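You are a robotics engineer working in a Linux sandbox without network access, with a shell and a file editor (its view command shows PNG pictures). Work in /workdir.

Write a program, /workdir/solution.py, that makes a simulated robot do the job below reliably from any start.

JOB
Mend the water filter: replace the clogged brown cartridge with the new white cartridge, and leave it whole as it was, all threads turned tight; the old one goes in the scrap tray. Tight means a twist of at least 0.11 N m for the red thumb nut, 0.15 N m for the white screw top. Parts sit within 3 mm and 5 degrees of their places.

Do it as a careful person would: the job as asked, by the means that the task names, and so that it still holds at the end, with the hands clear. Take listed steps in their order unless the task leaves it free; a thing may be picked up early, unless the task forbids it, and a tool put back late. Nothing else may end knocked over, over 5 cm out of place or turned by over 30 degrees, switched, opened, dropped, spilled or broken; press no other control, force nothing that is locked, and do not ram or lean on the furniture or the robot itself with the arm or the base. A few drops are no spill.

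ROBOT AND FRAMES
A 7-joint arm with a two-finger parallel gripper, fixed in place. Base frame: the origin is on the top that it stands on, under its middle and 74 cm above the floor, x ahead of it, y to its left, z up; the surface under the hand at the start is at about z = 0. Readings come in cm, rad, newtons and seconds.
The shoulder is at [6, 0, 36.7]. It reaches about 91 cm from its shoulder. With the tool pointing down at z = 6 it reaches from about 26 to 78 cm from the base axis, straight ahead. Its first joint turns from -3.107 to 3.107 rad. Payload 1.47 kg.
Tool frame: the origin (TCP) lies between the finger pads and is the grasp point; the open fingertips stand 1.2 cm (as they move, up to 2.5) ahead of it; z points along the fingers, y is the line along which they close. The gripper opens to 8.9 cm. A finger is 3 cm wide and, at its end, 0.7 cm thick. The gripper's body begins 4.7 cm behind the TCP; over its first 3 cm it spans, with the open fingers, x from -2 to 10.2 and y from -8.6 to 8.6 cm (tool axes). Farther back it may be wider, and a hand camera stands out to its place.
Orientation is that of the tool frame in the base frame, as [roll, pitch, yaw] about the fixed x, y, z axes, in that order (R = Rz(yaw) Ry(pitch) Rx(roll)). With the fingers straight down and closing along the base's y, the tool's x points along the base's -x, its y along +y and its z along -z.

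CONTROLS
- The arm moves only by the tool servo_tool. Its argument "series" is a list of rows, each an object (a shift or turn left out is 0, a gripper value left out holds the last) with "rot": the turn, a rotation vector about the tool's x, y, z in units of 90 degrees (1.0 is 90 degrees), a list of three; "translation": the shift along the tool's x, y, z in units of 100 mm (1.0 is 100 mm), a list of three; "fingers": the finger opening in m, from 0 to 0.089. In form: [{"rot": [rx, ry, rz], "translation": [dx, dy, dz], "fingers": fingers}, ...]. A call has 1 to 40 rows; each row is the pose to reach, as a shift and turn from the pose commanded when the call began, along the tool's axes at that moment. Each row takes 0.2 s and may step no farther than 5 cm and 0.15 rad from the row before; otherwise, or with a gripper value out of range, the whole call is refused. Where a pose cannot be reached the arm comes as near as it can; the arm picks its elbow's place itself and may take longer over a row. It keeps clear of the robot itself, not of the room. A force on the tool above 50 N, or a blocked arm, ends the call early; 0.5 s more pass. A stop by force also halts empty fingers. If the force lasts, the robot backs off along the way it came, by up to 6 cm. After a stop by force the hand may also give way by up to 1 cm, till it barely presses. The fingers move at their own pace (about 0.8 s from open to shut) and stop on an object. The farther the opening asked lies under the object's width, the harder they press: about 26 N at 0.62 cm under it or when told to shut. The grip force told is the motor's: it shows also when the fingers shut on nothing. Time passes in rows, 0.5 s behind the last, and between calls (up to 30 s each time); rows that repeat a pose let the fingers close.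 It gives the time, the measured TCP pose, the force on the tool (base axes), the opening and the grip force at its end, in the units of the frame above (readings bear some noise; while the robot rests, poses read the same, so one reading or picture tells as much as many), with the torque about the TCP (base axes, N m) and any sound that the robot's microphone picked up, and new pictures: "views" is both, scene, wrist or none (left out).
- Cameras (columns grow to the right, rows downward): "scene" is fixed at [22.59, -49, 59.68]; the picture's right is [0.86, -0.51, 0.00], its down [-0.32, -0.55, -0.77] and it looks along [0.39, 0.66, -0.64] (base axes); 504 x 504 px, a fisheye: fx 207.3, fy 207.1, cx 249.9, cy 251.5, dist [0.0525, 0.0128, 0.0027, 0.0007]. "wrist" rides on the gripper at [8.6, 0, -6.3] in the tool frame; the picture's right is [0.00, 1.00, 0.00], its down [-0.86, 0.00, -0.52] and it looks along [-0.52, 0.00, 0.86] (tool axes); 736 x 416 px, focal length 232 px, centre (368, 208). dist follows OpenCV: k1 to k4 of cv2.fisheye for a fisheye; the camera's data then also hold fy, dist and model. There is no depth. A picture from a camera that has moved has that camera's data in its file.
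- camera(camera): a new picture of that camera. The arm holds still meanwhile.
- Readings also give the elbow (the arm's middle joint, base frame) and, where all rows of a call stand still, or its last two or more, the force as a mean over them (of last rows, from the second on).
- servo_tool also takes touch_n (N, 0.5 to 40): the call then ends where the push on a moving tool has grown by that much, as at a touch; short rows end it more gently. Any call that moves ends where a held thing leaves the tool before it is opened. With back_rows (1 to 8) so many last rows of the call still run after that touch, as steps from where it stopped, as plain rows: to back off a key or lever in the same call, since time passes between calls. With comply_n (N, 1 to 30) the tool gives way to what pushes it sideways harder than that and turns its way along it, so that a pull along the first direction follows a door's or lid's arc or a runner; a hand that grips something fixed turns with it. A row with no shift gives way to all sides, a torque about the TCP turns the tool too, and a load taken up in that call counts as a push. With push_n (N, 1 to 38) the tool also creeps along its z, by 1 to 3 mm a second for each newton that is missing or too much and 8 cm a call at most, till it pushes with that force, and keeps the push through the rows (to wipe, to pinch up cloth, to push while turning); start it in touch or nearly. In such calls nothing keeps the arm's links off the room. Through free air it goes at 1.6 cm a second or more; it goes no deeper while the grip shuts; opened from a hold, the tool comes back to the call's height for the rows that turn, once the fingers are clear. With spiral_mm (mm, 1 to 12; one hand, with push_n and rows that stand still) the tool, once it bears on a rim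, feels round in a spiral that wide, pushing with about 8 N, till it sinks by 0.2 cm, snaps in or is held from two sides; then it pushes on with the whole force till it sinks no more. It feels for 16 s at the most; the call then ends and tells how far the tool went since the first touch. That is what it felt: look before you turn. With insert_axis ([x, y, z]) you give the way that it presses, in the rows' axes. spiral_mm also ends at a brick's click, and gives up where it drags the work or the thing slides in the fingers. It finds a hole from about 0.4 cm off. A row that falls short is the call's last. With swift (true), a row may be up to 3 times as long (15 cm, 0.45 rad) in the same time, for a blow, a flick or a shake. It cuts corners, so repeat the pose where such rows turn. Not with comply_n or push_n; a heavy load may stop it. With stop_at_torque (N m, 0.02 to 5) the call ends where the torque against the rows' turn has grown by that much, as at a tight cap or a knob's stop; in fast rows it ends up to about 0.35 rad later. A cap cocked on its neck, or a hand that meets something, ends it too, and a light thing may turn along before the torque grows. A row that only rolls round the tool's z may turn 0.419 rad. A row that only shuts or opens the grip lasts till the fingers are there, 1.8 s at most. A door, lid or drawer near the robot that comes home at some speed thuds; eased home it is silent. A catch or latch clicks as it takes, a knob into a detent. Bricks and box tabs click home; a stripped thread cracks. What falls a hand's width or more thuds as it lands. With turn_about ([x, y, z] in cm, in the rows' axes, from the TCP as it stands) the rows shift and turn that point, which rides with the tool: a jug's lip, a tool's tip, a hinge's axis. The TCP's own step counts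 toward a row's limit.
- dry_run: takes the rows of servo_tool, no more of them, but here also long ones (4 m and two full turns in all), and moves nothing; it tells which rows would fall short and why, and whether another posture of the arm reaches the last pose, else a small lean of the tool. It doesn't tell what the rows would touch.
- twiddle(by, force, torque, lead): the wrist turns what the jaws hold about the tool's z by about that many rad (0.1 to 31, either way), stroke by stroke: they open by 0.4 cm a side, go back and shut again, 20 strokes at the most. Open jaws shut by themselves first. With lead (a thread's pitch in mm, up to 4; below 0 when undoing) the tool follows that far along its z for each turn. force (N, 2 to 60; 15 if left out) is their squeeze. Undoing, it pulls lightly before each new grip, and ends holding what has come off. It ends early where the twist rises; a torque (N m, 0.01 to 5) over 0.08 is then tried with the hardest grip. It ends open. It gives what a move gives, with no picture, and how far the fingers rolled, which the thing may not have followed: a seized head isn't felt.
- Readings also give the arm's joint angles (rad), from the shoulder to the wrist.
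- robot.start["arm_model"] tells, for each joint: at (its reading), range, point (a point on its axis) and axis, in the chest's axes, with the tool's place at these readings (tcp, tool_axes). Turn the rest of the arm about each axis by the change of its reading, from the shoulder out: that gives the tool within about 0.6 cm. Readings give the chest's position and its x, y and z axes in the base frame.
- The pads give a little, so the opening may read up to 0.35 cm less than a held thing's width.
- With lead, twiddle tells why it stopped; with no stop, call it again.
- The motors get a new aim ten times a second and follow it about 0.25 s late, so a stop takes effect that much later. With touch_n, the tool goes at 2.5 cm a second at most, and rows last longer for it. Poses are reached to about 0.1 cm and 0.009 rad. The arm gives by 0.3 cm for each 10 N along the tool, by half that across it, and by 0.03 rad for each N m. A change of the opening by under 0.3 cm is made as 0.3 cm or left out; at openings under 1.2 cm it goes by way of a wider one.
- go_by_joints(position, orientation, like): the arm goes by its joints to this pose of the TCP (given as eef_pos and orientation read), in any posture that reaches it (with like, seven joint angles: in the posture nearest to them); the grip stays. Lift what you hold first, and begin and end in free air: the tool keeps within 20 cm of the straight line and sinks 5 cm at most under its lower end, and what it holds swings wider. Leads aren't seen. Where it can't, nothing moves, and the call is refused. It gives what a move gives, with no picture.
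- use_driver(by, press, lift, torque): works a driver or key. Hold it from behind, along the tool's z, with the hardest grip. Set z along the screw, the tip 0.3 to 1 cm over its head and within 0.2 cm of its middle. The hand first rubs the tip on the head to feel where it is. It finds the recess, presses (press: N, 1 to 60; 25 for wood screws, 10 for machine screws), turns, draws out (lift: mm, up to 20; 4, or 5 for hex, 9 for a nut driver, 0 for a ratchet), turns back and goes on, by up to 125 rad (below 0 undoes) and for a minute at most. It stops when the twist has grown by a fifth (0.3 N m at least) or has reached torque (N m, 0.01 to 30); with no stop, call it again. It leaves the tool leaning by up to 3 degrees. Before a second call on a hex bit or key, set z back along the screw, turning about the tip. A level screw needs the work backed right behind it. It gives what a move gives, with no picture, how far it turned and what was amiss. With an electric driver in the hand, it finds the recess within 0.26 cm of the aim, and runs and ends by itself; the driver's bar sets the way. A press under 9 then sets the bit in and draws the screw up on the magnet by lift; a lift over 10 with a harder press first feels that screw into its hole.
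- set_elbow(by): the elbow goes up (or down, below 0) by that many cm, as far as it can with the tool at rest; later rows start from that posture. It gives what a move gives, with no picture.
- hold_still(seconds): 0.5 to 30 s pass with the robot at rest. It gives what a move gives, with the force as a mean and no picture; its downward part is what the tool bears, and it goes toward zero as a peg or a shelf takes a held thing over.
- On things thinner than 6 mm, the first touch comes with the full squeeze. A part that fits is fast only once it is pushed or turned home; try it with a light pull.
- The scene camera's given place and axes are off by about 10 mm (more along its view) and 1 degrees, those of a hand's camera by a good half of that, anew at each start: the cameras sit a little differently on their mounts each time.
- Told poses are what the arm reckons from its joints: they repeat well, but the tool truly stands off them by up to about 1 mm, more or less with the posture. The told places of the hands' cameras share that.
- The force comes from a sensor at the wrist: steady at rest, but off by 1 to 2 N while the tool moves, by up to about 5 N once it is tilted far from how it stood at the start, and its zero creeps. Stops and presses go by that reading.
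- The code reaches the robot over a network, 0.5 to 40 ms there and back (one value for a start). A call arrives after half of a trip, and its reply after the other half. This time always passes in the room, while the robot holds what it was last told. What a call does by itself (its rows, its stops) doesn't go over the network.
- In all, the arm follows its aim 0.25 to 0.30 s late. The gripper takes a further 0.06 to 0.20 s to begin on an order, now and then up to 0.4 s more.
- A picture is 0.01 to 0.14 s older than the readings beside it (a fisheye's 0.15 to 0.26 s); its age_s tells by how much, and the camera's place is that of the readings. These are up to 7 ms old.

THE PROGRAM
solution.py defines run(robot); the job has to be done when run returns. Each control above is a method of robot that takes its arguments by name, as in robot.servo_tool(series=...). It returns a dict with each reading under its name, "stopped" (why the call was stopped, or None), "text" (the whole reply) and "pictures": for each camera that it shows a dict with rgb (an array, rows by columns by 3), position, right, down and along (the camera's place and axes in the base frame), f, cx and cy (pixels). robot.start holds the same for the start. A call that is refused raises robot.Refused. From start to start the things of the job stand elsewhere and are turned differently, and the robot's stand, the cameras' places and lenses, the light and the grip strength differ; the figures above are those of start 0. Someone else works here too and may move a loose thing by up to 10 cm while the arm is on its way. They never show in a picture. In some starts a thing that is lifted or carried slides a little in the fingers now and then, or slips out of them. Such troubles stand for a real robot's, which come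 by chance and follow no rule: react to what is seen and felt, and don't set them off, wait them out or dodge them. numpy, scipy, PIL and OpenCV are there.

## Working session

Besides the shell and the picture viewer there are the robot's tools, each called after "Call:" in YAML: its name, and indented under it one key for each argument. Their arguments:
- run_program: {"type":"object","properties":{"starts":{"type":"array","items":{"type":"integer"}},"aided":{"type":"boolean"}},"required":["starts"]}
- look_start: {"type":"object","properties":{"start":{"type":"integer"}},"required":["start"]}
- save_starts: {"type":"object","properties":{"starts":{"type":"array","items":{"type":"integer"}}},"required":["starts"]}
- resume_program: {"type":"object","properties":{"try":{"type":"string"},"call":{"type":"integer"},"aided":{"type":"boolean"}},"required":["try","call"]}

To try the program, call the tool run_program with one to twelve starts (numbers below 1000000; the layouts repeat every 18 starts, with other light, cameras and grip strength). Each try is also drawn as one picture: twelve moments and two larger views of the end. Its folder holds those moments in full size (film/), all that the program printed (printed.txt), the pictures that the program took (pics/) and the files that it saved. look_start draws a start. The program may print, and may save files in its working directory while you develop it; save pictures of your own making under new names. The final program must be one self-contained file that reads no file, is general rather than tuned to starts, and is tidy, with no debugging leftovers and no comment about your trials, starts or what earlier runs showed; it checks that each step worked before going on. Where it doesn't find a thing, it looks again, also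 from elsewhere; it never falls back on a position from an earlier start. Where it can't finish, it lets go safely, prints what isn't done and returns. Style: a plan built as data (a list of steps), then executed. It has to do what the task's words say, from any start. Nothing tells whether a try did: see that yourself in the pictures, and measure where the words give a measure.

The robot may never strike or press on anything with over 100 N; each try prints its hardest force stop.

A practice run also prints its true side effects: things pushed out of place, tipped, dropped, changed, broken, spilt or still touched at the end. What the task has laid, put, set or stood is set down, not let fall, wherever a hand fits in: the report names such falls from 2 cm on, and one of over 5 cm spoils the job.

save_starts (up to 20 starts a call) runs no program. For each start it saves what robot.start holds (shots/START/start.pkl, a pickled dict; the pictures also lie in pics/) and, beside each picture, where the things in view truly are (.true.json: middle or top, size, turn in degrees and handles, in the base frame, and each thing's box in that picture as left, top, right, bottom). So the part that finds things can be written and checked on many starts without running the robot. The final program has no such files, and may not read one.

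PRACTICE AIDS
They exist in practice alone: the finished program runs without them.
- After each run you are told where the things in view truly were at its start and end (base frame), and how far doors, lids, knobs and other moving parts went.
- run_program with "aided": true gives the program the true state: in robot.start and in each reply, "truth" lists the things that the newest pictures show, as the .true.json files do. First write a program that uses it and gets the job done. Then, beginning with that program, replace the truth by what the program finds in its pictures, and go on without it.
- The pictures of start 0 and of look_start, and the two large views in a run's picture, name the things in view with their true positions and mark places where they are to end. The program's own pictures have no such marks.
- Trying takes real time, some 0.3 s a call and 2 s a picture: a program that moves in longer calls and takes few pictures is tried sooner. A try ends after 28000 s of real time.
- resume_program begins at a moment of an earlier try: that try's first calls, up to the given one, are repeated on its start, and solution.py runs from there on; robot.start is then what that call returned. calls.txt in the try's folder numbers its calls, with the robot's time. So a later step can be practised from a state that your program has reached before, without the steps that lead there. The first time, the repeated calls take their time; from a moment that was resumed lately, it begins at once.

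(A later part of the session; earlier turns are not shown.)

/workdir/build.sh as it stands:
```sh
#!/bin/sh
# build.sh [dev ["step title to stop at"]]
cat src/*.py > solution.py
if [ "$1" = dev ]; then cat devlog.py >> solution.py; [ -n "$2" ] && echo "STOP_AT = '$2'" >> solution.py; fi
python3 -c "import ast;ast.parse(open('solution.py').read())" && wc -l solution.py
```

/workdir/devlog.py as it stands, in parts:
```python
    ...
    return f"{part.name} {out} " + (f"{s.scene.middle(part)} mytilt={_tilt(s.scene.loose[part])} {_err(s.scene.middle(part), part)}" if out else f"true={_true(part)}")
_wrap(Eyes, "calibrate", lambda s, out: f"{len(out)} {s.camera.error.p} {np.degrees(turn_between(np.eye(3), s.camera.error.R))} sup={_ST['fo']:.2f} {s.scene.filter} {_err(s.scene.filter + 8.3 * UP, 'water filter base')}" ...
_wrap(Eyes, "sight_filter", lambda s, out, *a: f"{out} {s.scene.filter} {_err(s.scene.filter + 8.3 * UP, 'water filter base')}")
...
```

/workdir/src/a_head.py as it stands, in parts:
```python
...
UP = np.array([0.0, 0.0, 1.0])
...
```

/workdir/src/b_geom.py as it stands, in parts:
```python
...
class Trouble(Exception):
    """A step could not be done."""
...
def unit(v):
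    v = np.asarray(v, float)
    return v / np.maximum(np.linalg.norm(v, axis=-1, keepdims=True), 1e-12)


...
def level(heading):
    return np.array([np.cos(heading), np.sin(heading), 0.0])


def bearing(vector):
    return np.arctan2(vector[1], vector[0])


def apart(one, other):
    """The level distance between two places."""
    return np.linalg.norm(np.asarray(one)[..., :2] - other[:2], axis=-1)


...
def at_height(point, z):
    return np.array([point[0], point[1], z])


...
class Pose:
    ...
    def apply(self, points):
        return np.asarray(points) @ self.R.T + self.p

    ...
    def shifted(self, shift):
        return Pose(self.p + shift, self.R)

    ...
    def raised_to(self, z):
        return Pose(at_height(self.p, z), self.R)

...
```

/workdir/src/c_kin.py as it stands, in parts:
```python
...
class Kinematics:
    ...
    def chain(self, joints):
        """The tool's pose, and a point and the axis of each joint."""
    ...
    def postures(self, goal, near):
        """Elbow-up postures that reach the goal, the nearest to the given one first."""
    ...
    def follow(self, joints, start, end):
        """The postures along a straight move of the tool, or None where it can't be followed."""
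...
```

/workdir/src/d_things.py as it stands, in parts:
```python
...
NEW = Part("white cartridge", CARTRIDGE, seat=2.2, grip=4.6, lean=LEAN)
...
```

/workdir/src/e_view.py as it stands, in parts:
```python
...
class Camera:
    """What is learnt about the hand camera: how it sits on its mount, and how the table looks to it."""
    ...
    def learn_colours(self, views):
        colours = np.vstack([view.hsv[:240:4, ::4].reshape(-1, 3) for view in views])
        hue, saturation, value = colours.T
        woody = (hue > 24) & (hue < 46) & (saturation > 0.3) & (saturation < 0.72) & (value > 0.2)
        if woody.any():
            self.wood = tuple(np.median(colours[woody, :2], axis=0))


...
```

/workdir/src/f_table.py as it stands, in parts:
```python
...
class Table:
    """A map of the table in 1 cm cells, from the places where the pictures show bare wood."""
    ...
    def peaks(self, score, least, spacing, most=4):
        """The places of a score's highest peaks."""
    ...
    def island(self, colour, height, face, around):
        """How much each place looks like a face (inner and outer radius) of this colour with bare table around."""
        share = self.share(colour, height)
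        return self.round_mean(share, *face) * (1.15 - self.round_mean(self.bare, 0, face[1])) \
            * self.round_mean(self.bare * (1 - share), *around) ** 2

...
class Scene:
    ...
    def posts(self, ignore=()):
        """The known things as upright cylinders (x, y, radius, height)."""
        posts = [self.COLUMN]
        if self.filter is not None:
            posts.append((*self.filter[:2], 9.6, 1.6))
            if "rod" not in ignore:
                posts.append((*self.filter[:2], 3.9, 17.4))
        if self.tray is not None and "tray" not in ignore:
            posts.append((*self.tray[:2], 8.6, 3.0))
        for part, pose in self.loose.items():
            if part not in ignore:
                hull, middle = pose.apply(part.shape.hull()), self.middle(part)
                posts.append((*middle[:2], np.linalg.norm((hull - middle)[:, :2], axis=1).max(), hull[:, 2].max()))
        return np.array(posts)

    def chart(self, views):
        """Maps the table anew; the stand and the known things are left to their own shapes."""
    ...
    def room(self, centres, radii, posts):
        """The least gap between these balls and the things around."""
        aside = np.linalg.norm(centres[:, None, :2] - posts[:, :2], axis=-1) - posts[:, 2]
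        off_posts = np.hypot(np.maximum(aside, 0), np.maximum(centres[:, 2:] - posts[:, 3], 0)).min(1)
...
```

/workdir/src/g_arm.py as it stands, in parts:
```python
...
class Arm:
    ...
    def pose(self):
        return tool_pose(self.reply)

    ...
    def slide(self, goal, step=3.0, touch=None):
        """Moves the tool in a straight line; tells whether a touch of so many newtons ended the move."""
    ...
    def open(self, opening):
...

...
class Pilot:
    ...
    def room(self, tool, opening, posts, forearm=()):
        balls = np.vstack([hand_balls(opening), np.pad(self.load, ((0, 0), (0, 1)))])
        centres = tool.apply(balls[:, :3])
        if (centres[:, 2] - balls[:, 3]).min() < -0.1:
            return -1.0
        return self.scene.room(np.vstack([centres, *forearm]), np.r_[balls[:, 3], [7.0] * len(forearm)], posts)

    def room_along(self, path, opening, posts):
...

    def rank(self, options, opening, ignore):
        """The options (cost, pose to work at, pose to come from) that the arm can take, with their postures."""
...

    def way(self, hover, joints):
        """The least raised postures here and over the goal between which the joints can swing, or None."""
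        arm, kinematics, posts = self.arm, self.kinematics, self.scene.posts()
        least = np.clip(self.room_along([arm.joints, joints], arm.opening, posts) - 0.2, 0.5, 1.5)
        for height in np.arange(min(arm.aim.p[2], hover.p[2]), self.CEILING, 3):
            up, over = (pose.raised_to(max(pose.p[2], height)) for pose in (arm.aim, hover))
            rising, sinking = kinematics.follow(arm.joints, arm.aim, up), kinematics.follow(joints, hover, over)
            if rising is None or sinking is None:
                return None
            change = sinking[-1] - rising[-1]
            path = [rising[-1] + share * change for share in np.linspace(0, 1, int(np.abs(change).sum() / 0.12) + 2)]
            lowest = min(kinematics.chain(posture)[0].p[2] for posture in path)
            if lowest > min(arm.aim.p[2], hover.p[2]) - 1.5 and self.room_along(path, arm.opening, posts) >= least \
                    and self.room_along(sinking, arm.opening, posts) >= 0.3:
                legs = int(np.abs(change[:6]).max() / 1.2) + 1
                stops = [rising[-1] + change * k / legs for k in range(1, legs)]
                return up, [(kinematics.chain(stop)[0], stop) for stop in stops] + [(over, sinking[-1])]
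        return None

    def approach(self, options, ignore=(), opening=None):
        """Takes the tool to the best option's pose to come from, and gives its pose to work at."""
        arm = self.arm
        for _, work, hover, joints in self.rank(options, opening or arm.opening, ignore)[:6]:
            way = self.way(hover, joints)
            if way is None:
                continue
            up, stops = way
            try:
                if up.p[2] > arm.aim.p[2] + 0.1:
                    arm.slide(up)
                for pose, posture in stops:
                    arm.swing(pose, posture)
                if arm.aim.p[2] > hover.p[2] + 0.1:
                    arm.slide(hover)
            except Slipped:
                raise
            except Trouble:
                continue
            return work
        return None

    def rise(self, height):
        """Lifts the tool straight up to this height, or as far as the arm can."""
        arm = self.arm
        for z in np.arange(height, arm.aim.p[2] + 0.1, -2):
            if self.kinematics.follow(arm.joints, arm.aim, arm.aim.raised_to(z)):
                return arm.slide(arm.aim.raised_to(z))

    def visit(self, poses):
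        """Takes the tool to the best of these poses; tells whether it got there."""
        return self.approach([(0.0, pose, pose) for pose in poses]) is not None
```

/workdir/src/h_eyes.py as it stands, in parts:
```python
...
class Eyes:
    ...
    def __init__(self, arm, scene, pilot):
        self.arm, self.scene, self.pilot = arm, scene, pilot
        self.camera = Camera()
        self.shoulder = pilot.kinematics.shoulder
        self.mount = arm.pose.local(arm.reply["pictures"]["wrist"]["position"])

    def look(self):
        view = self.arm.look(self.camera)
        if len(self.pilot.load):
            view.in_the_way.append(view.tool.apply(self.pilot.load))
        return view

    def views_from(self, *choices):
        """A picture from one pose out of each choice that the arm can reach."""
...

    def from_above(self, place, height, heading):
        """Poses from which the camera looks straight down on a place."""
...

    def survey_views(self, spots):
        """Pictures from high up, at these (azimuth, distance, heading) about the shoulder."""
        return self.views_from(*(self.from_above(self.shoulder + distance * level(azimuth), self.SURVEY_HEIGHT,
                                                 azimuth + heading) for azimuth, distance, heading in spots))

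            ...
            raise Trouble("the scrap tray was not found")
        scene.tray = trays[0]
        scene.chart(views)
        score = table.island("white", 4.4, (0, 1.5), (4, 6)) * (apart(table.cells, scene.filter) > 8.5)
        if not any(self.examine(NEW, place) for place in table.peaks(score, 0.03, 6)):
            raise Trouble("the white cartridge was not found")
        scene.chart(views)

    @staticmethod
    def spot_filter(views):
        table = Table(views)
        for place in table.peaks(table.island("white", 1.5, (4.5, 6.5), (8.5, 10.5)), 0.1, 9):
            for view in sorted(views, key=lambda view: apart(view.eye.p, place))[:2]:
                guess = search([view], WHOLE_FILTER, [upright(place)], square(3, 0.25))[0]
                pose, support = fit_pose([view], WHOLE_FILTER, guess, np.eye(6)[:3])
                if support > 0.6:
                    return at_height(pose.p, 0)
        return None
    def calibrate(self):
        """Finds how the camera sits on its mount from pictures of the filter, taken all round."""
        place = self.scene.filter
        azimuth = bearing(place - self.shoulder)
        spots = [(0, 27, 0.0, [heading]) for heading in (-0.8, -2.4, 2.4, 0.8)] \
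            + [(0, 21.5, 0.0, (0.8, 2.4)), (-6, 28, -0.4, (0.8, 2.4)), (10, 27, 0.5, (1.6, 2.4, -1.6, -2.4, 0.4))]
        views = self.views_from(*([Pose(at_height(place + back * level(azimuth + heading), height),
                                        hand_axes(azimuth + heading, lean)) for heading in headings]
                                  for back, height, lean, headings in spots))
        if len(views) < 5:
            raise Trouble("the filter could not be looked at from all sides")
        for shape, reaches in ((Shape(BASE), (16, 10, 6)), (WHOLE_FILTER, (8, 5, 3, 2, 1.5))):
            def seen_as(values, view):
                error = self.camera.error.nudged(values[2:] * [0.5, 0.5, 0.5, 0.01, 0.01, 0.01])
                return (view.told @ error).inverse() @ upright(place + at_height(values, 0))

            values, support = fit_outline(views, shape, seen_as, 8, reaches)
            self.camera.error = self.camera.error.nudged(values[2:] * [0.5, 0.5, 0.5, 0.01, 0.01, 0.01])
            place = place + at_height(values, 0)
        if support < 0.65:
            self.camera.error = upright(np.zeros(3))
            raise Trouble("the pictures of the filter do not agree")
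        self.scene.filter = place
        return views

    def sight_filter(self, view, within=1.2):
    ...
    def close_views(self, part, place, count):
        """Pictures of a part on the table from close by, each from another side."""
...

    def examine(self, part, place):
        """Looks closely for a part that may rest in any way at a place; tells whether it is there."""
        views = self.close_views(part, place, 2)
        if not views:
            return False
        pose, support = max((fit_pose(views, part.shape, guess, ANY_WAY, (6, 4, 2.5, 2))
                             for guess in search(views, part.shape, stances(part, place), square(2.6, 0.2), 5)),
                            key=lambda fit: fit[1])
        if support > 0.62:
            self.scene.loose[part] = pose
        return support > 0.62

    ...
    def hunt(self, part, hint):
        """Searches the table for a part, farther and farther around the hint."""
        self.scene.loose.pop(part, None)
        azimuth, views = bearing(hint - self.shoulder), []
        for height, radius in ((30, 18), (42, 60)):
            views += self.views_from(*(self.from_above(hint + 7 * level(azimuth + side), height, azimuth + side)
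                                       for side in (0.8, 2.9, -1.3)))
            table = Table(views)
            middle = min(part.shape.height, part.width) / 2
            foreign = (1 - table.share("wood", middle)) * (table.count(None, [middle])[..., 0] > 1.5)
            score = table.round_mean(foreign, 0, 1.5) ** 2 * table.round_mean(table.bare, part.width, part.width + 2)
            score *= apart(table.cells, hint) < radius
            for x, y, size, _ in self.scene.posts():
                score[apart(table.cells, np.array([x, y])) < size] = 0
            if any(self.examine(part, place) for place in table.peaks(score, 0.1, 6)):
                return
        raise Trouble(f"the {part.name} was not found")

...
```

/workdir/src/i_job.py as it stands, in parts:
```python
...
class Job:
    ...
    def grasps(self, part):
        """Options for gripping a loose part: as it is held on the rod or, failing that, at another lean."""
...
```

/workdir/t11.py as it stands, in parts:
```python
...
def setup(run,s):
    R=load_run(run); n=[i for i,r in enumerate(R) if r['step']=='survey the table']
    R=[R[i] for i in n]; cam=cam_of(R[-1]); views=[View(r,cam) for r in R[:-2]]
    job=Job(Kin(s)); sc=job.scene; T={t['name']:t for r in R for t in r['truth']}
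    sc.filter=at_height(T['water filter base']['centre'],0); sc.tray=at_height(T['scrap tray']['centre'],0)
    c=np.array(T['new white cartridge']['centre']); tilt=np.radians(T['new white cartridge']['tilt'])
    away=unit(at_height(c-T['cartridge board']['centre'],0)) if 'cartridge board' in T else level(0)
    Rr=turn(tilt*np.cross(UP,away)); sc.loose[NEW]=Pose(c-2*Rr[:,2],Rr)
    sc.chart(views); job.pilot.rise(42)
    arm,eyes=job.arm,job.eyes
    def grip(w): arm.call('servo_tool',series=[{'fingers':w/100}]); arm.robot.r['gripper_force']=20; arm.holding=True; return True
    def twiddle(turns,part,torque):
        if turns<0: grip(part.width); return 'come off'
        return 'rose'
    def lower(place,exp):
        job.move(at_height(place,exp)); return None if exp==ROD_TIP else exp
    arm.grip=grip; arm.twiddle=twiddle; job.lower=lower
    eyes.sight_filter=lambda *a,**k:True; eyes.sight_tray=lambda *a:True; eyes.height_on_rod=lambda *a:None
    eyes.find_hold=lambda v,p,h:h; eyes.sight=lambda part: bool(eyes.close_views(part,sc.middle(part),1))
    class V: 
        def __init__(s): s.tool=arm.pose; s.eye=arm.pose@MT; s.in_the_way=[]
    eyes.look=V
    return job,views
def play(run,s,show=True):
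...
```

```bash
cd /workdir; python3 - <<'EOF'
p='src/g_arm.py'; s=open(p).read()
s=s.replace("if (centres[:, 2] - balls[:, 3]).min() < -0.1:","if (centres[:, 2] - balls[:, 3]).min() < -0.15:")
a=s.index("    def way(self"); b=s.index("    def approach(self")
s=s[:a]+'''    def ladder(self, pose, joints, posts):
        """Poses and postures on a line along which the tool can rise from a pose: straight up or else aslant."""
        offset = at_height(pose.p - self.kinematics.shoulder, 0)
        easing = unit(offset) * np.sign(45 - np.linalg.norm(offset))
        least = min(self.room_along([joints], self.arm.opening, posts) - 0.2, 0.3)
        ladders = []
        for slope in (0.0, 0.4, 0.8):
            rungs = [(pose, joints)]
            while rungs[-1][0].p[2] < self.CEILING:
                higher = rungs[-1][0].shifted(3 * (UP + slope * easing))
                path = self.kinematics.follow(rungs[-1][1], rungs[-1][0], higher)
                if path is None or self.room_along(path[-1:], self.arm.opening, posts) < least:
                    break
                rungs.append((higher, path[-1]))
            ladders.append(rungs)
            if rungs[-1][0].p[2] > 33:
                break
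        return max(ladders, key=len)

    def way(self, hover, joints):
        """The least raised poses here and over the goal between which the joints can swing, or None."""
        arm, kinematics, posts = self.arm, self.kinematics, self.scene.posts()
        least = np.clip(self.room_along([arm.joints, joints], arm.opening, posts) - 0.2, 0.5, 1.5)
        floor = min(arm.aim.p[2], hover.p[2]) - 1.5
        ladders = self.ladder(arm.aim, arm.joints, posts), self.ladder(hover, joints, posts)
        for height in np.arange(floor, self.CEILING + 3, 3):
            (up, first), (over, last) = (min(rungs, key=lambda rung: abs(rung[0].p[2] - height)) for rungs in ladders)
            change = last - first
            path = [first + share * change for share in np.linspace(0, 1, int(np.abs(change).sum() / 0.12) + 2)]
            if min(kinematics.chain(posture)[0].p[2] for posture in path) > floor \\
                    and self.room_along(path, arm.opening, posts) >= least:
                legs = int(np.abs(change[:6]).max() / 1.2) + 1
                stops = [first + change * k / legs for k in range(1, legs)]
                return up, [(kinematics.chain(stop)[0], stop) for stop in stops] + [(over, last)]
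        return None

'''+s[b:]
a=s.index("    def rise(self"); b=s.index("    def visit(self")
s=s[:a]+'''    def rise(self, height):
        """Lifts the tool straight up to this height, or as far as the arm can."""
        arm = self.arm
        for z in np.arange(height, arm.aim.p[2] + 0.1, -2):
            if self.kinematics.follow(arm.joints, arm.aim, arm.aim.raised_to(z)):
                arm.slide(arm.aim.raised_to(z))
                return

'''+s[b:]
open(p,'w').write(s)
EOF
python3 t11.py 014_start2 014_start7 014_start1 014_start5 014_start13 013_start8 013_start11
```

```text
2 [ 34.  -40.7] {'top': (18, -49), 'cover': (2, -45), 'nut': (36, -59), 'plate': (16, -39), 'block': (20, -29), 'spacer': (34, -23)} ['!! fit the white cartridge: the hand has no room at the filter'] 15
7 [ 27.5 -43.9] {'top': (12, -51), 'cover': (-1, -43), 'nut': (12, -61), 'plate': (2, -57), 'block': (14, -33), 'spacer': (38, -17)} ['!! fit the white cartridge: the hand has no room at the filter'] 12
1 [18.2 31.3] {'top': (36, 39), 'cover': (48, 21), 'nut': (46, 35), 'plate': (36, 29), 'block': (42, 7), 'spacer': (52, 43)} ['!! fit the white cartridge: the hand has no room at the filter'] 15
5 [ 30.9 -39.5] {'top': (14, -47), 'cover': (-1, -45), 'nut': (8, -55), 'plate': (12, -37), 'block': (34, -19), 'spacer': (38, -9)} ['!! fit the white cartridge: the hand has no room at the filter'] 21
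13 [ 30.  -47.7] {'top': (44, -37), 'cover': (50, -13), 'nut': (48, -47), 'plate': (50, -29), 'block': (20, -33), 'spacer': (47, 1)} ['!! fit the white cartridge: the hand has no room at the white cartridge'] 10
8 [28.8 34.6] {'top': (46, 33), 'cover': (52, 15), 'nut': (44, 43), 'plate': (44, 53), 'block': (9, 37), 'spacer': (46, -3)} ['!! fit the white cartridge: the hand has no room at the filter'] 9
11 [21.1 40.7] {'top': (38, 43), 'cover': (46, 25), 'nut': (36, 53), 'plate': (48, 39), 'block': (44, 9), 'spacer': (52, 49)} ['!! fit the white cartridge: the hand has no room at the filter'] 9
```

```bash
cd /workdir; sed -i 's/posts.append((\*self.filter\[:2\], 9.6, 1.6))/posts.append((*self.filter[:2], 9.6, 1.4))/' src/f_table.py
cat > t12.py <<'EOF'
from t11 import *
job,views=play('014_start13',13); sc=job.scene; P=job.pilot; K=P.kinematics
print(job.arm.aim.p,job.arm.joints)
for c,w,h in job.grasps(NEW):
    ps=K.postures(h,job.arm.joints); pw=K.postures(w,job.arm.joints)
    if pw: print(round(c,1),round(bearing(w.R[:,0]),1),round(np.degrees(np.arccos(-w.R[2,2]))),len(ps),len(pw),[round(P.room(x,7.2,sc.posts([NEW])),1) for x in (w,h)],pw[0])
for e in P.rank(job.grasps(NEW),7.2,[NEW]): print(e[0],P.way(e[2],e[3]) is not None)
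EOF
python3 t12.py
```

```text
13 [ 30.  -47.7] {'top': (44, -37), 'cover': (50, -13), 'nut': (48, -47), 'plate': (50, -29), 'block': (20, -33), 'spacer': (47, 1)} ['!! fit the white cartridge: the hand has no room at the white cartridge'] 9
[ 23.881 -68.776  12.995] [-1.434  1.02   0.12   1.098  0.09   0.93  -1.112]
0.0 0.9 38 3 2 [np.float64(-0.7), np.float64(2.4)] [-1.006  1.262 -0.201  1.005 -0.661  0.705 -1.508]
0.0 1.3 38 3 3 [np.float64(-1.3), np.float64(2.2)] [-1.034  1.159 -0.231  1.243 -0.765  0.366 -1.664]
0.0 1.6 38 3 4 [np.float64(-3.2), np.float64(2.8)] [-1.113  1.129 -0.214  1.345 -0.798  0.09  -1.939]
0.0 1.9 38 2 2 [np.float64(-2.1), np.float64(3.0)] [-1.335  1.135  0.022  1.372 -0.792 -0.038 -2.416]
0.0 2.2 38 3 3 [np.float64(-1.2), np.float64(2.0)] [-1.406  1.134  0.269  1.384  0.569  0.024  2.152]
0.0 2.5 38 3 4 [np.float64(-1.7), np.float64(1.1)] [-1.392  1.147  0.174  1.251  0.865  0.354  1.646]
0.0 2.8 38 2 3 [np.float64(-2.8), np.float64(-1.6)] [-1.379  1.236  0.045  1.032  0.867  0.715  1.457]
4.5 0.9 23 2 3 [np.float64(0.1), np.float64(2.1)] [-1.158  1.309  0.011  0.826 -0.477  0.856 -1.809]
4.5 1.3 23 2 3 [np.float64(-0.2), np.float64(3.0)] [-1.224  1.203  0.063  1.054 -0.531  0.633 -2.075]
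4.5 1.6 23 3 2 [np.float64(0.4), np.float64(3.7)] [-1.325  1.164  0.159  1.164 -0.563  0.491 -2.404]
4.5 1.9 23 2 2 [np.float64(0.2), np.float64(2.7)] [-1.453  1.175  0.307  1.199 -0.573  0.437 -2.793]
4.5 2.2 23 2 2 [np.float64(-0.7), np.float64(1.7)] [-1.23   1.15  -0.03   1.189  0.335  0.439  2.569]
4.5 2.5 23 3 3 [np.float64(-1.5), np.float64(1.0)] [-1.271  1.192 -0.017  1.078  0.461  0.595  2.147]
4.5 2.8 23 2 3 [np.float64(-2.3), np.float64(0.8)] [-1.301  1.29  -0.033  0.865  0.505  0.825  1.832]
```

```bash
cd /workdir; python3 - <<'EOF'
p='src/h_eyes.py'; s=open(p).read()
s=s.replace('''        self.camera = Camera()
''','''        self.camera = Camera()
        self.views = []
''')
s=s.replace('''            view.in_the_way.append(view.tool.apply(self.pilot.load))
        return view
''','''            view.in_the_way.append(view.tool.apply(self.pilot.load))
        self.views.append(view)
        return view
''')
a=s.index("    def survey_views"); b=s.index("    @staticmethod\n    def spot_filter")
s=s[:a]+'''    def look_over(self, spots):
        """Takes pictures from high up, at these (azimuth, distance, heading) about the shoulder."""
        self.views_from(*(self.from_above(self.shoulder + distance * level(azimuth), self.SURVEY_HEIGHT,
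                                          azimuth + heading) for azimuth, distance, heading in spots))

    def survey(self):
        """Finds the filter, calibrates the camera on it, maps the table and finds the tray and the new cartridge."""
        scene = self.scene
        self.pilot.rise(self.SURVEY_HEIGHT)
        scene.table = scene.filter = scene.tray = None
        self.views, azimuth = [], bearing(self.arm.pose.p - self.shoulder)
        for offsets in ((0.5, 0.0, -0.5), (-1.0, 1.0), (1.6, -1.6), (-2.2, 2.2)):
            self.look_over([(azimuth + offset, 47, 0.6) for offset in offsets])
            self.camera.learn_colours(self.views)
            scene.filter = self.spot_filter(self.views)
            if scene.filter is not None:
                break
        else:
            raise Trouble("the filter was not found")
        azimuth = bearing(scene.filter - self.shoulder)
        self.look_over([(azimuth - 0.55, 48, 1.0), (azimuth, 55, 2.2), (azimuth + 0.55, 48, 3.4)])
        scene.chart(self.views)
        self.calibrate()
        table = Table(self.views)
        trays = table.peaks(table.island("orange", 1.5, (0, 6), (9.5, 11.5)), 0.2, 9)
        if not trays:
            raise Trouble("the scrap tray was not found")
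        scene.tray = trays[0]
        scene.chart(self.views)
        score = table.island("white", 4.4, (0, 1.5), (4, 6)) * (apart(table.cells, scene.filter) > 8.5)
        if not any(self.examine(NEW, place) for place in table.peaks(score, 0.03, 6)):
            raise Trouble("the white cartridge was not found")
        scene.chart(self.views)

'''+s[b:]
s=s.replace("        self.scene.filter = place\n        return views\n","        self.scene.filter = place\n")
open(p,'w').write(s)
s=open('devlog.py').read()
s=s.replace('f"{len(out)} {s.camera.error.p}','f"{len(s.views)} {s.camera.error.p}')
open('devlog.py','w').write(s)
EOF
sed -i 's/for r in R\[:-2\]\]/for r in R]/' t11.py; python3 t12.py | cut -c1-100;  python3 t11.py 014_start2 014_start7 014_start1 014_start5 013_start8 013_start11
```

```text
13 [ 30.  -47.7] {'top': (44, -37), 'cover': (50, -13), 'nut': (48, -47), 'plate': (50, -29), 'block
[ 30.  -47.7  34. ] [-0.869  0.213 -0.262  1.747  0.059  1.189 -1.147]
2 [ 34.  -40.7] {'top': (18, -49), 'cover': (2, -45), 'nut': (36, -59), 'plate': (16, -39), 'block': (20, -29), 'spacer': (34, -23)} [] 19
7 [ 27.5 -43.9] {'top': (12, -51), 'cover': (-1, -43), 'nut': (12, -61), 'plate': (2, -57), 'block': (14, -33), 'spacer': (38, -17)} [] 18
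1 [18.2 31.3] {'top': (36, 39), 'cover': (48, 21), 'nut': (46, 35), 'plate': (36, 29), 'block': (42, 7), 'spacer': (52, 43)} [] 21
5 [ 30.9 -39.5] {'top': (14, -47), 'cover': (-1, -45), 'nut': (8, -55), 'plate': (12, -37), 'block': (34, -19), 'spacer': (38, -9)} [] 31
8 [28.8 34.6] {'top': (46, 33), 'cover': (52, 15), 'nut': (44, 43), 'plate': (44, 53), 'block': (9, 37), 'spacer': (46, -3)} [] 15
11 [21.1 40.7] {'top': (38, 43), 'cover': (46, 25), 'nut': (36, 53), 'plate': (48, 39), 'block': (44, 9), 'spacer': (52, 49)} [] 15Traceback (most recent call last):
  File "/workdir/t12.py", line 4, in <module>
    for c,w,h in job.grasps(NEW):
                 ~~~~~~~~~~^^^^^
  File "/tmp/S.py", line 1121, in grasps
    pose, options = self.scene.loose[part], []
                    ~~~~~~~~~~~~~~~~^^^^^^
KeyError: Part(name='white cartridge', shape=Shape(cylinders=((2.5, 0.0, 0.3), (2.42, 0.3, 3.7), (2.5, 3.7, 4.0)), hole=0.45, screens=()), seat=2.2, grip=4.6, lean=np.float64(0.6632251157578453), pitch=0.0, travel=0.0, twist=0.0)
```

```bash
cd /workdir; python3 - <<'EOF'
p='src/h_eyes.py'; s=open(p).read()
s=s.replace("        self.views = []\n","").replace("        self.views.append(view)\n","")
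a=s.index("    def look_over"); b=s.index("    @staticmethod\n    def spot_filter")
s=s[:a]+'''    def high_views(self, spots):
        """Pictures from high up, at these (azimuth, distance, heading) about the shoulder."""
        return self.views_from(*(self.from_above(self.shoulder + distance * level(azimuth), self.SURVEY_HEIGHT,
                                                 azimuth + heading) for azimuth, distance, heading in spots))

    def survey(self):
        """Finds the filter, calibrates the camera on it, maps the table and finds the tray and the new cartridge."""
        scene = self.scene
        self.pilot.rise(self.SURVEY_HEIGHT)
        scene.table = scene.filter = scene.tray = None
        views, azimuth = [], bearing(self.arm.pose.p - self.shoulder)
        for offsets in ((0.5, 0.0, -0.5), (-1.0, 1.0), (1.6, -1.6), (-2.2, 2.2)):
            views += self.high_views([(azimuth + offset, 47, 0.6) for offset in offsets])
            self.camera.learn_colours(views)
            scene.filter = self.spot_filter(views)
            if scene.filter is not None:
                break
        else:
            raise Trouble("the filter was not found")
        azimuth = bearing(scene.filter - self.shoulder)
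        views += self.high_views([(azimuth - 0.55, 48, 1.0), (azimuth, 55, 2.2), (azimuth + 0.55, 48, 3.4)])
        scene.chart(views)
        views += self.calibrate()
        table = Table(views)
        trays = table.peaks(table.island("orange", 1.5, (0, 6), (9.5, 11.5)), 0.2, 9)
        if not trays:
            raise Trouble("the scrap tray was not found")
        scene.tray = trays[0]
        scene.chart(views)
        score = table.island("white", 4.4, (0, 1.5), (4, 6)) * (apart(table.cells, scene.filter) > 8.5)
        for place in table.peaks(score, 0.03, 6):
            close = self.close_views(NEW, place, 2)
            if self.examine(NEW, place, close):
                scene.chart(views + close)
                return
        raise Trouble("the white cartridge was not found")

'''+s[b:]
s=s.replace("        self.scene.filter = place\n","        self.scene.filter = place\n        return views\n")
s=s.replace('''    def examine(self, part, place):
        """Looks closely for a part that may rest in any way at a place; tells whether it is there."""
        views = self.close_views(part, place, 2)
''','''    def examine(self, part, place, views):
        """Looks in close pictures for a part that may rest in any way at a place; tells whether it is there."""
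''')
s=s.replace("if any(self.examine(part, place) for place in table.peaks(score, 0.1, 6)):","if any(self.examine(part, place, self.close_views(part, place, 2)) for place in table.peaks(score, 0.1, 6)):")
open(p,'w').write(s)
s=open('devlog.py').read()
s=s.replace('f"{len(s.views)} {s.camera.error.p}','f"{len(out)} {s.camera.error.p}')
open('devlog.py','w').write(s)
EOF
./build.sh dev
```

```text
1437 solution.py
```

Call:
run_program:
  starts: [1,2,5,13]
  aided: true

```text
start 1: the program ran to its end; ended at 1235 s after 414 calls; force stops 0; side effects: none; picture: runs/015_start1/film.png
truly, at the start (base frame, cm): water filter base middle [18.2, 31.3, 8.3], turned 64.0 degrees; new white cartridge middle [25.6, 11.3, 2.8], turned 3.0 degrees; blue spacer middle [18.2, 31.3, 6.7], turned 64.0 degrees; carbon block middle [18.2, 31.3, 8.8], turned 64.0 degrees; pressure plate middle [18.2, 31.3, 10.8], turned 64.0 degrees; filter cover middle [18.2, 31.3, 8.9], turned 64.0 degrees; red thumb nut middle [18.2, 31.3, 12.3], turned 64.0 degrees; white screw top middle [18.2, 31.3, 16.4], turned 64.0 degrees; clogged brown cartridge middle [18.2, 31.3, 4.2], turned 64.0 degrees; filter scrap top [27.1, 52.3, 0.4], turned 84.0 degrees; water filter leaflet middle [-5.3, 50.3, 13.3], turned 95.0 degrees
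truly, at the end (base frame, cm): water filter base middle [18.2, 31.3, 8.3], turned 64.0 degrees; new white cartridge middle [18.2, 31.4, 4.2], turned 69.0 degrees; carbon block middle [18.2, 31.4, 8.8], turned -63.0 degrees; pressure plate middle [18.3, 31.4, 10.8], turned 28.0 degrees; filter cover middle [18.3, 31.4, 8.9], turned -26.0 degrees; white screw top middle [18.2, 31.3, 16.4], turned 178.0 degrees; clogged brown cartridge middle [24.5, 53.0, 2.4], turned 57.0 degrees; filter scrap top [27.1, 52.4, 0.4], turned 84.0 degrees; water filter leaflet middle [-5.3, 50.3, 13.3], turned 95.0 degrees; cartridge board middle [29.2, 12.8, 0.4], turned 87.0 degrees; scrap tray middle [27.1, 52.4, 1.5], turned 84.0 degrees
The filter is mended.

start 2: the program ran to its end; ended at 850 s after 290 calls; force stops 0; side effects: none; picture: runs/015_start2/film.png
truly, at the start (base frame, cm): water filter base middle [34.0, -40.7, 8.3], turned -94.0 degrees; new white cartridge middle [24.0, -11.0, 2.6], turned 30.0 degrees; blue spacer middle [34.0, -40.7, 6.7], turned -94.0 degrees; carbon block middle [34.0, -40.7, 8.8], turned -94.0 degrees; pressure plate middle [34.0, -40.7, 10.8], turned -94.0 degrees; filter cover middle [34.0, -40.7, 8.9], turned -94.0 degrees; red thumb nut middle [34.0, -40.7, 12.3], turned -94.0 degrees; white screw top middle [34.0, -40.7, 16.4], turned -94.0 degrees; clogged brown cartridge middle [34.0, -40.7, 4.2], turned -94.0 degrees; filter scrap top [21.4, -65.1, 0.4], turned -101.0 degrees; cartridge board middle [21.9, -16.3, 0.4], turned -91.0 degrees; scrap tray middle [21.4, -65.1, 1.5], turned -101.0 degrees
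truly, at the end (base frame, cm): water filter base middle [34.0, -40.7, 8.3], turned -94.0 degrees; new white cartridge middle [33.9, -40.7, 4.2], turned -59.0 degrees; blue spacer middle [33.9, -40.8, 6.8], turned -39.0 degrees; pressure plate middle [38.1, -5.2, 0.6], turned 15.0 degrees; filter cover middle [4.1, -44.9, 6.7], turned -112.0 degrees; red thumb nut middle [35.9, -58.9, 1.0], turned -123.0 degrees; white screw top middle [20.0, -50.9, 0.9], turned -113.0 degrees; clogged brown cartridge middle [22.9, -65.8, 2.4], turned -116.0 degrees; filter scrap top [21.4, -65.1, 0.4], turned -101.0 degrees; water filter leaflet middle [55.1, -29.0, 13.3], turned -93.0 degrees; scrap tray middle [21.4, -65.1, 1.5], turned -101.0 degrees; cartridge board middle [21.9, -16.3, 0.4], turned -91.0 degrees
take off the pressure plate: no place was found for the pressure plate
take off the pressure plate: no place was found for the pressure plate
take off the carbon block: the hand has no room at the filter
take off the carbon block: the hand has no room at the carbon block
else self.pick(part)
                                                         ~~~~~~~~~^^^^^^
  File "solution.py", line 1135, in pick
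    self.eyes.hunt(part, scene.middle(part) if part in scene.loose else self.last_seen[part])
    ~~~~~~~~~~~~~~^^^^^^^^^^^^^^^^^^^^^^^^^^^^^^^^^^^^^^^^^^^^^^^^^^^^^^^^^^^^^^^^^^^^^^^^^^^
  File "solution.py", line 980, in hunt
    table = Table(views)
  File "solution.py", line 472, in __init__
    self.bare = self.count("wood", [0])[..., 0] > min(1.5, len(views) / 2)
                ~~~~~~~~~~~~~~~~~~~~~~~^^^^^^^^
TypeError: 'int' object is not subscriptable

start 5: the program ran to its end; ended at 919 s after 417 calls; force stops 0; side effects: none; picture: runs/015_start5/film.png
truly, at the start (base frame, cm): water filter base middle [30.9, -39.5, 8.3], turned -88.0 degrees; new white cartridge middle [15.9, -12.2, 2.7], turned -8.0 degrees; carbon block middle [30.9, -39.5, 8.8], turned -88.0 degrees; pressure plate middle [30.9, -39.5, 10.8], turned -88.0 degrees; filter cover middle [30.9, -39.5, 8.9], turned -88.0 degrees; red thumb nut middle [30.9, -39.5, 12.3], turned -88.0 degrees; white screw top middle [30.9, -39.5, 16.4], turned -88.0 degrees; clogged brown cartridge middle [30.9, -39.5, 4.2], turned -88.0 degrees; filter scrap top [21.1, -61.1, 0.4], turned -87.0 degrees; water filter leaflet middle [52.5, -38.2, 13.3], turned -95.0 degrees; cartridge board middle [21.0, -16.5, 0.4], turned -83.0 degrees
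truly, at the end (base frame, cm): water filter base middle [30.9, -39.5, 8.3], turned -88.0 degrees; new white cartridge middle [21.8, -45.6, 2.0], turned 121.0 degrees; blue spacer middle [15.7, -29.1, 0.6], turned 16.0 degrees; pressure plate middle [12.1, -37.1, 0.6], turned -106.0 degrees; filter cover middle [-1.9, -45.1, 6.7], turned -178.0 degrees; red thumb nut middle [8.1, -57.0, 1.0], turned -142.0 degrees; white screw top middle [14.3, -46.8, 0.9], turned -123.0 degrees; clogged brown cartridge middle [23.5, -60.1, 2.4], turned 67.0 degrees; filter scrap top [21.1, -61.1, 0.4], turned -87.0 degrees; scrap tray middle [21.1, -61.1, 1.5], turned -87.0 degrees; water filter leaflet middle [52.5, -38.2, 13.3], turned -95.0 degrees; cartridge board middle [21.0, -16.5, 0.4], turned -83.0 degrees
put the brown cartridge in the scrap tray: the brown cartridge was not gripped
fit the white cartridge: the arm fell short (out of reach)
fit the white cartridge: the white cartridge does not go onto the rod
fit the white cartridge: no place was found for the white cartridge
fit the white cartridge: no place was found for the white cartridge
fit the white cartridge: no place was found for the white cartridge
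fit the white cartridge: no place was found for the white cartridge
Not done: fit the white cartridge; fit the spacer; fit the carbon block; fit the pressure plate; screw the thumb nut tight; fit the cover; screw the top tight; lift the hand clear.

start 13: the program ran to its end; ended at 636 s after 206 calls; force stops 0; side effects: none; picture: runs/015_start13/film.png
truly, at the start (base frame, cm): water filter base middle [30.0, -47.7, 8.3], turned 70.0 degrees; new white cartridge middle [30.7, -71.0, 2.8], turned -103.0 degrees; blue spacer middle [30.0, -47.7, 6.7], turned 70.0 degrees; carbon block middle [30.0, -47.7, 8.8], turned 70.0 degrees; pressure plate middle [30.0, -47.7, 10.8], turned 70.0 degrees; filter cover middle [30.0, -47.7, 8.9], turned 70.0 degrees; red thumb nut middle [30.0, -47.7, 12.3], turned 70.0 degrees; white screw top middle [30.0, -47.7, 16.4], turned 70.0 degrees; clogged brown cartridge middle [30.0, -47.7, 4.2], turned 70.0 degrees; filter scrap top [29.9, -19.2, 0.4], turned 111.0 degrees; water filter leaflet middle [0.5, -55.8, 13.3], turned 92.0 degrees
truly, at the end (base frame, cm): water filter base middle [30.0, -47.7, 8.3], turned 70.0 degrees; new white cartridge middle [30.7, -71.0, 2.8], turned -103.0 degrees; blue spacer middle [48.1, -1.0, 0.6], turned -73.0 degrees; carbon block middle [20.3, -33.1, 1.5], turned -2.0 degrees; pressure plate middle [40.0, -29.0, 0.6], turned 124.0 degrees; filter cover middle [50.2, -15.2, 6.7], turned 124.0 degrees; red thumb nut middle [48.2, -46.9, 1.0], turned 117.0 degrees; white screw top middle [44.0, -37.1, 0.9], turned -59.0 degrees; clogged brown cartridge middle [57.8, -3.0, 2.0], turned 177.0 degrees; filter scrap top [29.9, -19.2, 0.4], turned 111.0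 degrees
put the brown cartridge in the scrap tray: the hand has no room at the tray
put the brown cartridge in the scrap tray: the hand has no room at the tray
put the brown cartridge in the scrap tray: the hand has no room at the tray
put the brown cartridge in the scrap tray: the hand has no room at the tray
put the brown cartridge in the scrap tray: the hand has no room at the tray
put the brown cartridge in the scrap tray: the hand has no room at the tray
Not done: put the brown cartridge in the scrap tray; fit the white cartridge; fit the spacer; fit the carbon block; fit the pressure plate; screw the thumb nut tight; fit the cover; screw the top tight; lift the hand clear.
```

```bash
cd /workdir; grep -v '^   #' runs/015_start1/log.txt | grep -v '^ approach' | sed 's/ cpu.*//; s/\[\]//' | cut -c1-190
```

```text
== survey the table
 calibrate 7 [-0.19  0.05  0.16] [-0.24  0.21 -0.77] sup=0.93 [18.27 31.43  0.  ] err=[0.07 0.13 0.  ] tilt=0 
 examine white cartridge True [25.55 11.44  2.79] mytilt=1.3 err=[-0.05  0.14 -0.01] tilt=0 [0.82, 0.82, 0.84, 0.68, 0.67]
== unscrew the top
 sight_filter True [18.3  31.47  0.  ] err=[0.1  0.17 0.  ] tilt=0 [0.89]
 sight_filter True [18.24 31.44  0.  ] err=[0.04 0.14 0.  ] tilt=0 [0.9]
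 sight_filter True [18.26 31.47  0.  ] err=[0.06 0.17 0.  ] tilt=0 [0.9]
 find_hold white screw top dev=[ 0.01 -0.02  0.  ] pitch=-0.3 was=[0. 0. 0.] 0.0 mytilt=0.5 err=[ 0.04  0.15 -0.1 ] tilt=0 [0.97, 0.97, 0.97, 0.97]
 lower [36.04 41.08  0.  ] exp=0.00 -> -0.047335654724251164 
== take off the cover
 sight_filter True [18.28 31.49  0.  ] err=[0.08 0.19 0.  ] tilt=0 [0.99]
 find_hold cover dev=[-0.06  0.    0.04] pitch=-0.0 was=[0. 0. 0.] 0.0 mytilt=0.0 err=[0.03 0.11 0.06] tilt=0 [0.97, 0.97, 0.98, 0.97]
 lower [48.01 23.06  0.  ] exp=0.00 -> 0.06002787238546503 
== unscrew the thumb nut
 sight_filter True [18.26 31.49  0.  ] err=[0.06 0.19 0.  ] tilt=0 [0.93]
 sight_filter True [18.24 31.48  0.  ] err=[0.04 0.18 0.  ] tilt=0 [0.84]
 sight_filter True [18.25 31.48  0.  ] err=[0.05 0.18 0.  ] tilt=0 [0.84]
 find_hold red thumb nut dev=[-0.01 -0.04 -0.14] pitch=-0.7 was=[0. 0. 0.] 0.0 mytilt=0.7 err=[ 0.07  0.12 -0.03] tilt=1 [0.96, 0.97, 0.96, 0.97]
 lower [36.06 31.    0.  ] exp=0.00 -> -0.06468994402017358 
== take off the pressure plate
 sight_filter True [18.28 31.48  0.  ] err=[0.08 0.18 0.  ] tilt=0 [0.92]
 find_hold pressure plate dev=[ 0.03  0.02 -0.05] pitch=-0.1 was=[0. 0. 0.] 0.0 mytilt=0.2 err=[ 0.02  0.13 -0.01] tilt=0 [0.98, 0.97, 0.98, 0.96]
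 lower [46.02 37.    0.  ] exp=0.00 -> 0.02597381646301189 
== take off the carbon block
 sight_filter True [18.   31.51  0.  ] err=[-0.2   0.21  0.  ] tilt=0 [0.82]
 find_hold carbon block dev=[-0.24  0.   -0.01] pitch=0.2 was=[0. 0. 0.] -0.0 mytilt=0.3 err=[ 0.09  0.01 -0.02] tilt=0 [0.81, 0.81, 0.54, 0.8]
 lower [42.08  8.99  0.  ] exp=0.00 -> 0.040856039738045524 
== take off the spacer
 sight_filter True [18.36 31.64  0.  ] err=[0.16 0.34 0.  ] tilt=0 [0.84]
 find_hold blue spacer dev=[-0.06 -0.    0.  ] pitch=-0.1 was=[0. 0. 0.] -0.0 mytilt=0.2 err=[0.06 0.02 0.04] tilt=0 [0.97, 0.97, 0.97, 0.64]
 lower [52.    3.01  0.  ] exp=0.00 -> 0.020591822910549507 
== put the brown cartridge in the scrap tray
 sight_filter True [18.43 31.65  0.  ] err=[0.23 0.35 0.  ] tilt=0 [0.8]
 find_hold brown cartridge dev=[0.18 0.04 0.09] pitch=-1.2 was=[-0.  0.  0.] -0.0 mytilt=1.3 err=[0.1  0.07 0.13] tilt=0 [0.72, 0.72, 0.73, 0.73]
 sight_tray True [24.66 53.14  0.  ] err=[-2.44  0.84  0.  ] tilt=0 
 lower [24.66 53.14  0.4 ] exp=0.40 -> 0.47518681087202275 
== fit the white cartridge
 sight white cartridge True [25.71 11.42  2.79] mytilt=1.3 err=[ 0.11  0.12 -0.01] tilt=0 [0.76]
 find_hold white cartridge dev=[-0.06  0.03 -0.03] pitch=0.5 was=[-0.03  0.    0.  ] 0.0 mytilt=0.5 err=[ 0.04  0.15 -0.02] tilt=1 [0.74, 0.81, 0.81, 0.84]
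 sight_filter True [18.01 31.48  0.  ] err=[-0.19  0.18  0.  ] tilt=0 [0.77]
 lower [18.01 31.48  0.  ] exp=16.60 -> None 
 lower [18.01 31.48  0.  ] exp=2.20 -> 12.355387146388091 
 lower [18.11 31.48  0.  ] exp=12.26 -> None 
 lower [18.11 31.48  0.  ] exp=2.20 -> 2.2053871463880927 
 height_on_rod white cartridge 2.3982651802395627 seat=2.2 true=(array([18.2, 31.4,  4.2]), 0) [0.82, 0.8, 0.81]
== fit the spacer
 sight blue spacer True [52.1   3.1   0.55] mytilt=0.0 err=[ 0.1   0.1  -0.05] tilt=0 [0.91]
 find_hold blue spacer dev=[ 0.02 -0.03  0.03] pitch=0.3 was=[-0.05  0.    0.01] 0.1 mytilt=0.2 err=[0.06 0.01 0.05] tilt=0 [0.92, 0.91, 0.65, 0.91]
 sight_filter True [18.45 31.6   0.  ] err=[0.25 0.3  0.  ] tilt=0 [0.8]
 lower [18.45 31.6   0.  ] exp=16.60 -> 16.64555905562052 
 lower [18.62 31.6   0.  ] exp=16.55 -> 16.64555905562052 
 lower [18.53 31.75  0.  ] exp=16.55 -> 16.62555905562052 
 lower [18.36 31.75  0.  ] exp=16.55 -> 16.62555905562052 
 lower [18.28 31.6   0.  ] exp=16.55 -> 16.565781749215567 
 lower [18.36 31.46  0.  ] exp=16.55 -> None 
 lower [18.36 31.46  0.  ] exp=6.20 -> 11.21405370811142 
 lower [18.46 31.46  0.  ] exp=11.11 -> 11.244239314701117 
 lower [18.41 31.54  0.  ] exp=11.11 -> 11.29405370811142 
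 lower [18.31 31.54  0.  ] exp=11.11 -> 11.23405370811142 
 lower [18.26 31.46  0.  ] exp=11.11 -> 11.204036712969362 
 lower [18.31 31.37  0.  ] exp=11.11 -> None 
 lower [18.31 31.37  0.  ] exp=6.20 -> 6.164036712969361 
 height_on_rod blue spacer 6.1648107664842 seat=6.2 true=(array([18.4, 31.3,  6.8]), 0) [0.94, 0.93, 0.93]
== fit the carbon block
 sight carbon block True [42.12  8.94  1.5 ] mytilt=0.0 err=[0.12 0.04 0.  ] tilt=0 [0.93]
 find_hold carbon block dev=[ 0.04 -0.   -0.03] pitch=0.2 was=[-0.    0.   -0.03] 0.2 mytilt=0.2 err=[ 0.06  0.08 -0.01] tilt=0 [1.0, 1.0, 1.0, 1.0]
 sight_filter True [18.5  31.56  0.  ] err=[0.3  0.26 0.  ] tilt=0 [0.84]
 lower [18.5  31.56  0.  ] exp=16.60 -> 16.58304062120301 
 lower [18.67 31.56  0.  ] exp=16.48 -> 16.63303248601468 
 lower [18.58 31.71  0.  ] exp=16.48 -> 16.63303248601468 
 lower [18.41 31.71  0.  ] exp=16.48 -> 16.62304062120301 
 lower [18.33 31.56  0.  ] exp=16.48 -> None 
 lower [18.33 31.56  0.  ] exp=7.30 -> 12.343032486014682 
 lower [18.43 31.56  0.  ] exp=12.24 -> 12.413032486014682 
 lower [18.38 31.65  0.  ] exp=12.24 -> 12.423032486014682 
 lower [18.28 31.65  0.  ] exp=12.24 -> 12.423032486014682 
 lower [18.23 31.56  0.  ] exp=12.24 -> 12.413032486014682 
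 lower [18.28 31.47  0.  ] exp=12.24 -> None 
 lower [18.28 31.47  0.  ] exp=7.30 -> 7.312041118736178 
 height_on_rod carbon block 7.337203113109655 seat=7.3 true=(array([18.2, 31.4,  8.8]), 0) [0.85, 0.85, 0.85]
== fit the pressure plate
 sight pressure plate True [46.12 37.01  0.55] mytilt=0.0 err=[ 0.02  0.11 -0.05] tilt=0 [0.93]
 find_hold pressure plate dev=[ 0.   -0.01 -0.02] pitch=-0.2 was=[ 0.04  0.   -0.04] -0.1 mytilt=0.1 err=[0.06 0.04 0.07] tilt=0 [0.97, 0.96, 0.96, 0.96]
 sight_filter True [18.31 31.46  0.  ] err=[0.11 0.16 0.  ] tilt=0 [0.91]
 lower [18.31 31.46  0.  ] exp=16.60 -> None 
 lower [18.31 31.46  0.  ] exp=10.30 -> 10.266698841757206 
 height_on_rod pressure plate 10.318434944830706 seat=10.3 true=(array([18.3, 31.4, 10.8]), 0) [0.93, 0.93, 0.95]
== screw the thumb nut tight
 sight red thumb nut True [36.09 31.03  0.95] mytilt=0.0 err=[ 0.09  0.13 -0.05] tilt=0 [0.96]
 find_hold red thumb nut dev=[ 0.   -0.02 -0.07] pitch=-0.0 was=[ 0.06  0.   -0.09] -0.1 mytilt=0.1 err=[0.04 0.12 0.  ] tilt=0 [0.92, 0.91, 0.91, 0.91]
 sight_filter True [18.28 31.48  0.  ] err=[0.08 0.18 0.  ] tilt=0 [0.92]
 lower [18.28 31.48  0.  ] exp=16.60 -> None 
 lower [18.28 31.48  0.  ] exp=12.30 -> 12.144452974823935 
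 sight_filter True [18.3  31.42  0.  ] err=[0.1  0.12 0.  ] tilt=0 [0.85]
 sight_filter True [18.27 31.44  0.  ] err=[0.07 0.14 0.  ] tilt=0 [0.83]
 sight_filter True [18.27 31.45  0.  ] err=[0.07 0.15 0.  ] tilt=0 [0.84]
 sight_filter True [18.26 31.46  0.  ] err=[0.06 0.16 0.  ] tilt=0 [0.83]
 sight_filter True [18.27 31.44  0.  ] err=[0.07 0.14 0.  ] tilt=0 [0.82]
 height_on_rod red thumb nut 11.215359314103637 seat=11.4 true=(array([18.2, 31.3, 12.3]), 0) [0.95, 0.94, 0.94]
== fit the cover
 sight cover True [48.11 23.15  6.65] mytilt=0.0 err=[ 0.11  0.15 -0.05] tilt=0 [0.95]
 find_hold cover dev=[-0.17  0.03  0.12] pitch=0.0 was=[-0.08  0.    0.05] 0.1 mytilt=0.0 err=[0.03 0.13 0.05] tilt=0 [0.89, 0.88, 0.58, 0.59]
 sight_filter True [18.31 31.51  0.  ] err=[0.11 0.21 0.  ] tilt=0 [0.96]
 lower [18.31 31.51  0.  ] exp=2.20 -> 2.2865329182036724 
 height_on_rod cover 2.1622243285196956 seat=2.2 true=(array([18.3, 31.4,  8.9]), 0) [0.97, 0.99, 0.97]
== screw the top tight
 sight white screw top True [36.08 41.12  0.9 ] mytilt=0.0 err=[0.08 0.12 0.  ] tilt=0 [0.84]
 find_hold white screw top dev=[-0.04  0.04  0.08] pitch=-0.7 was=[-0.05  0.    0.09] -0.2 mytilt=0.4 err=[0.05 0.13 0.05] tilt=0 [0.97, 0.97, 0.97, 0.97]
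 sight_filter True [18.31 31.5   0.  ] err=[0.11 0.2  0.  ] tilt=0 [0.89]
 lower [18.31 31.5   0.  ] exp=16.60 -> 16.574481896792552 
 lower [18.48 31.5   0.  ] exp=16.47 -> 16.63448189679255 
 lower [18.39 31.64  0.  ] exp=16.47 -> 16.64455502336135 
 lower [18.22 31.64  0.  ] exp=16.47 -> 16.654481896792554 
 lower [18.14 31.5   0.  ] exp=16.47 -> 16.57455502336135 
 lower [18.22 31.35  0.  ] exp=16.47 -> 15.92455502336135 
 sight_filter True [18.3  31.48  0.  ] err=[0.1  0.18 0.  ] tilt=0 [0.87]
 sight_filter True [18.27 31.45  0.  ] err=[0.07 0.15 0.  ] tilt=0 [0.89]
 sight_filter True [18.28 31.46  0.  ] err=[0.08 0.16 0.  ] tilt=0 [0.86]
 sight_filter True [18.27 31.45  0.  ] err=[0.07 0.15 0.  ] tilt=0 [0.88]
 height_on_rod white screw top 15.483396062524124 seat=15.5 true=(array([18.2, 31.3, 16.4]), 0) [0.9, 0.9, 0.9]
== lift the hand clear
```

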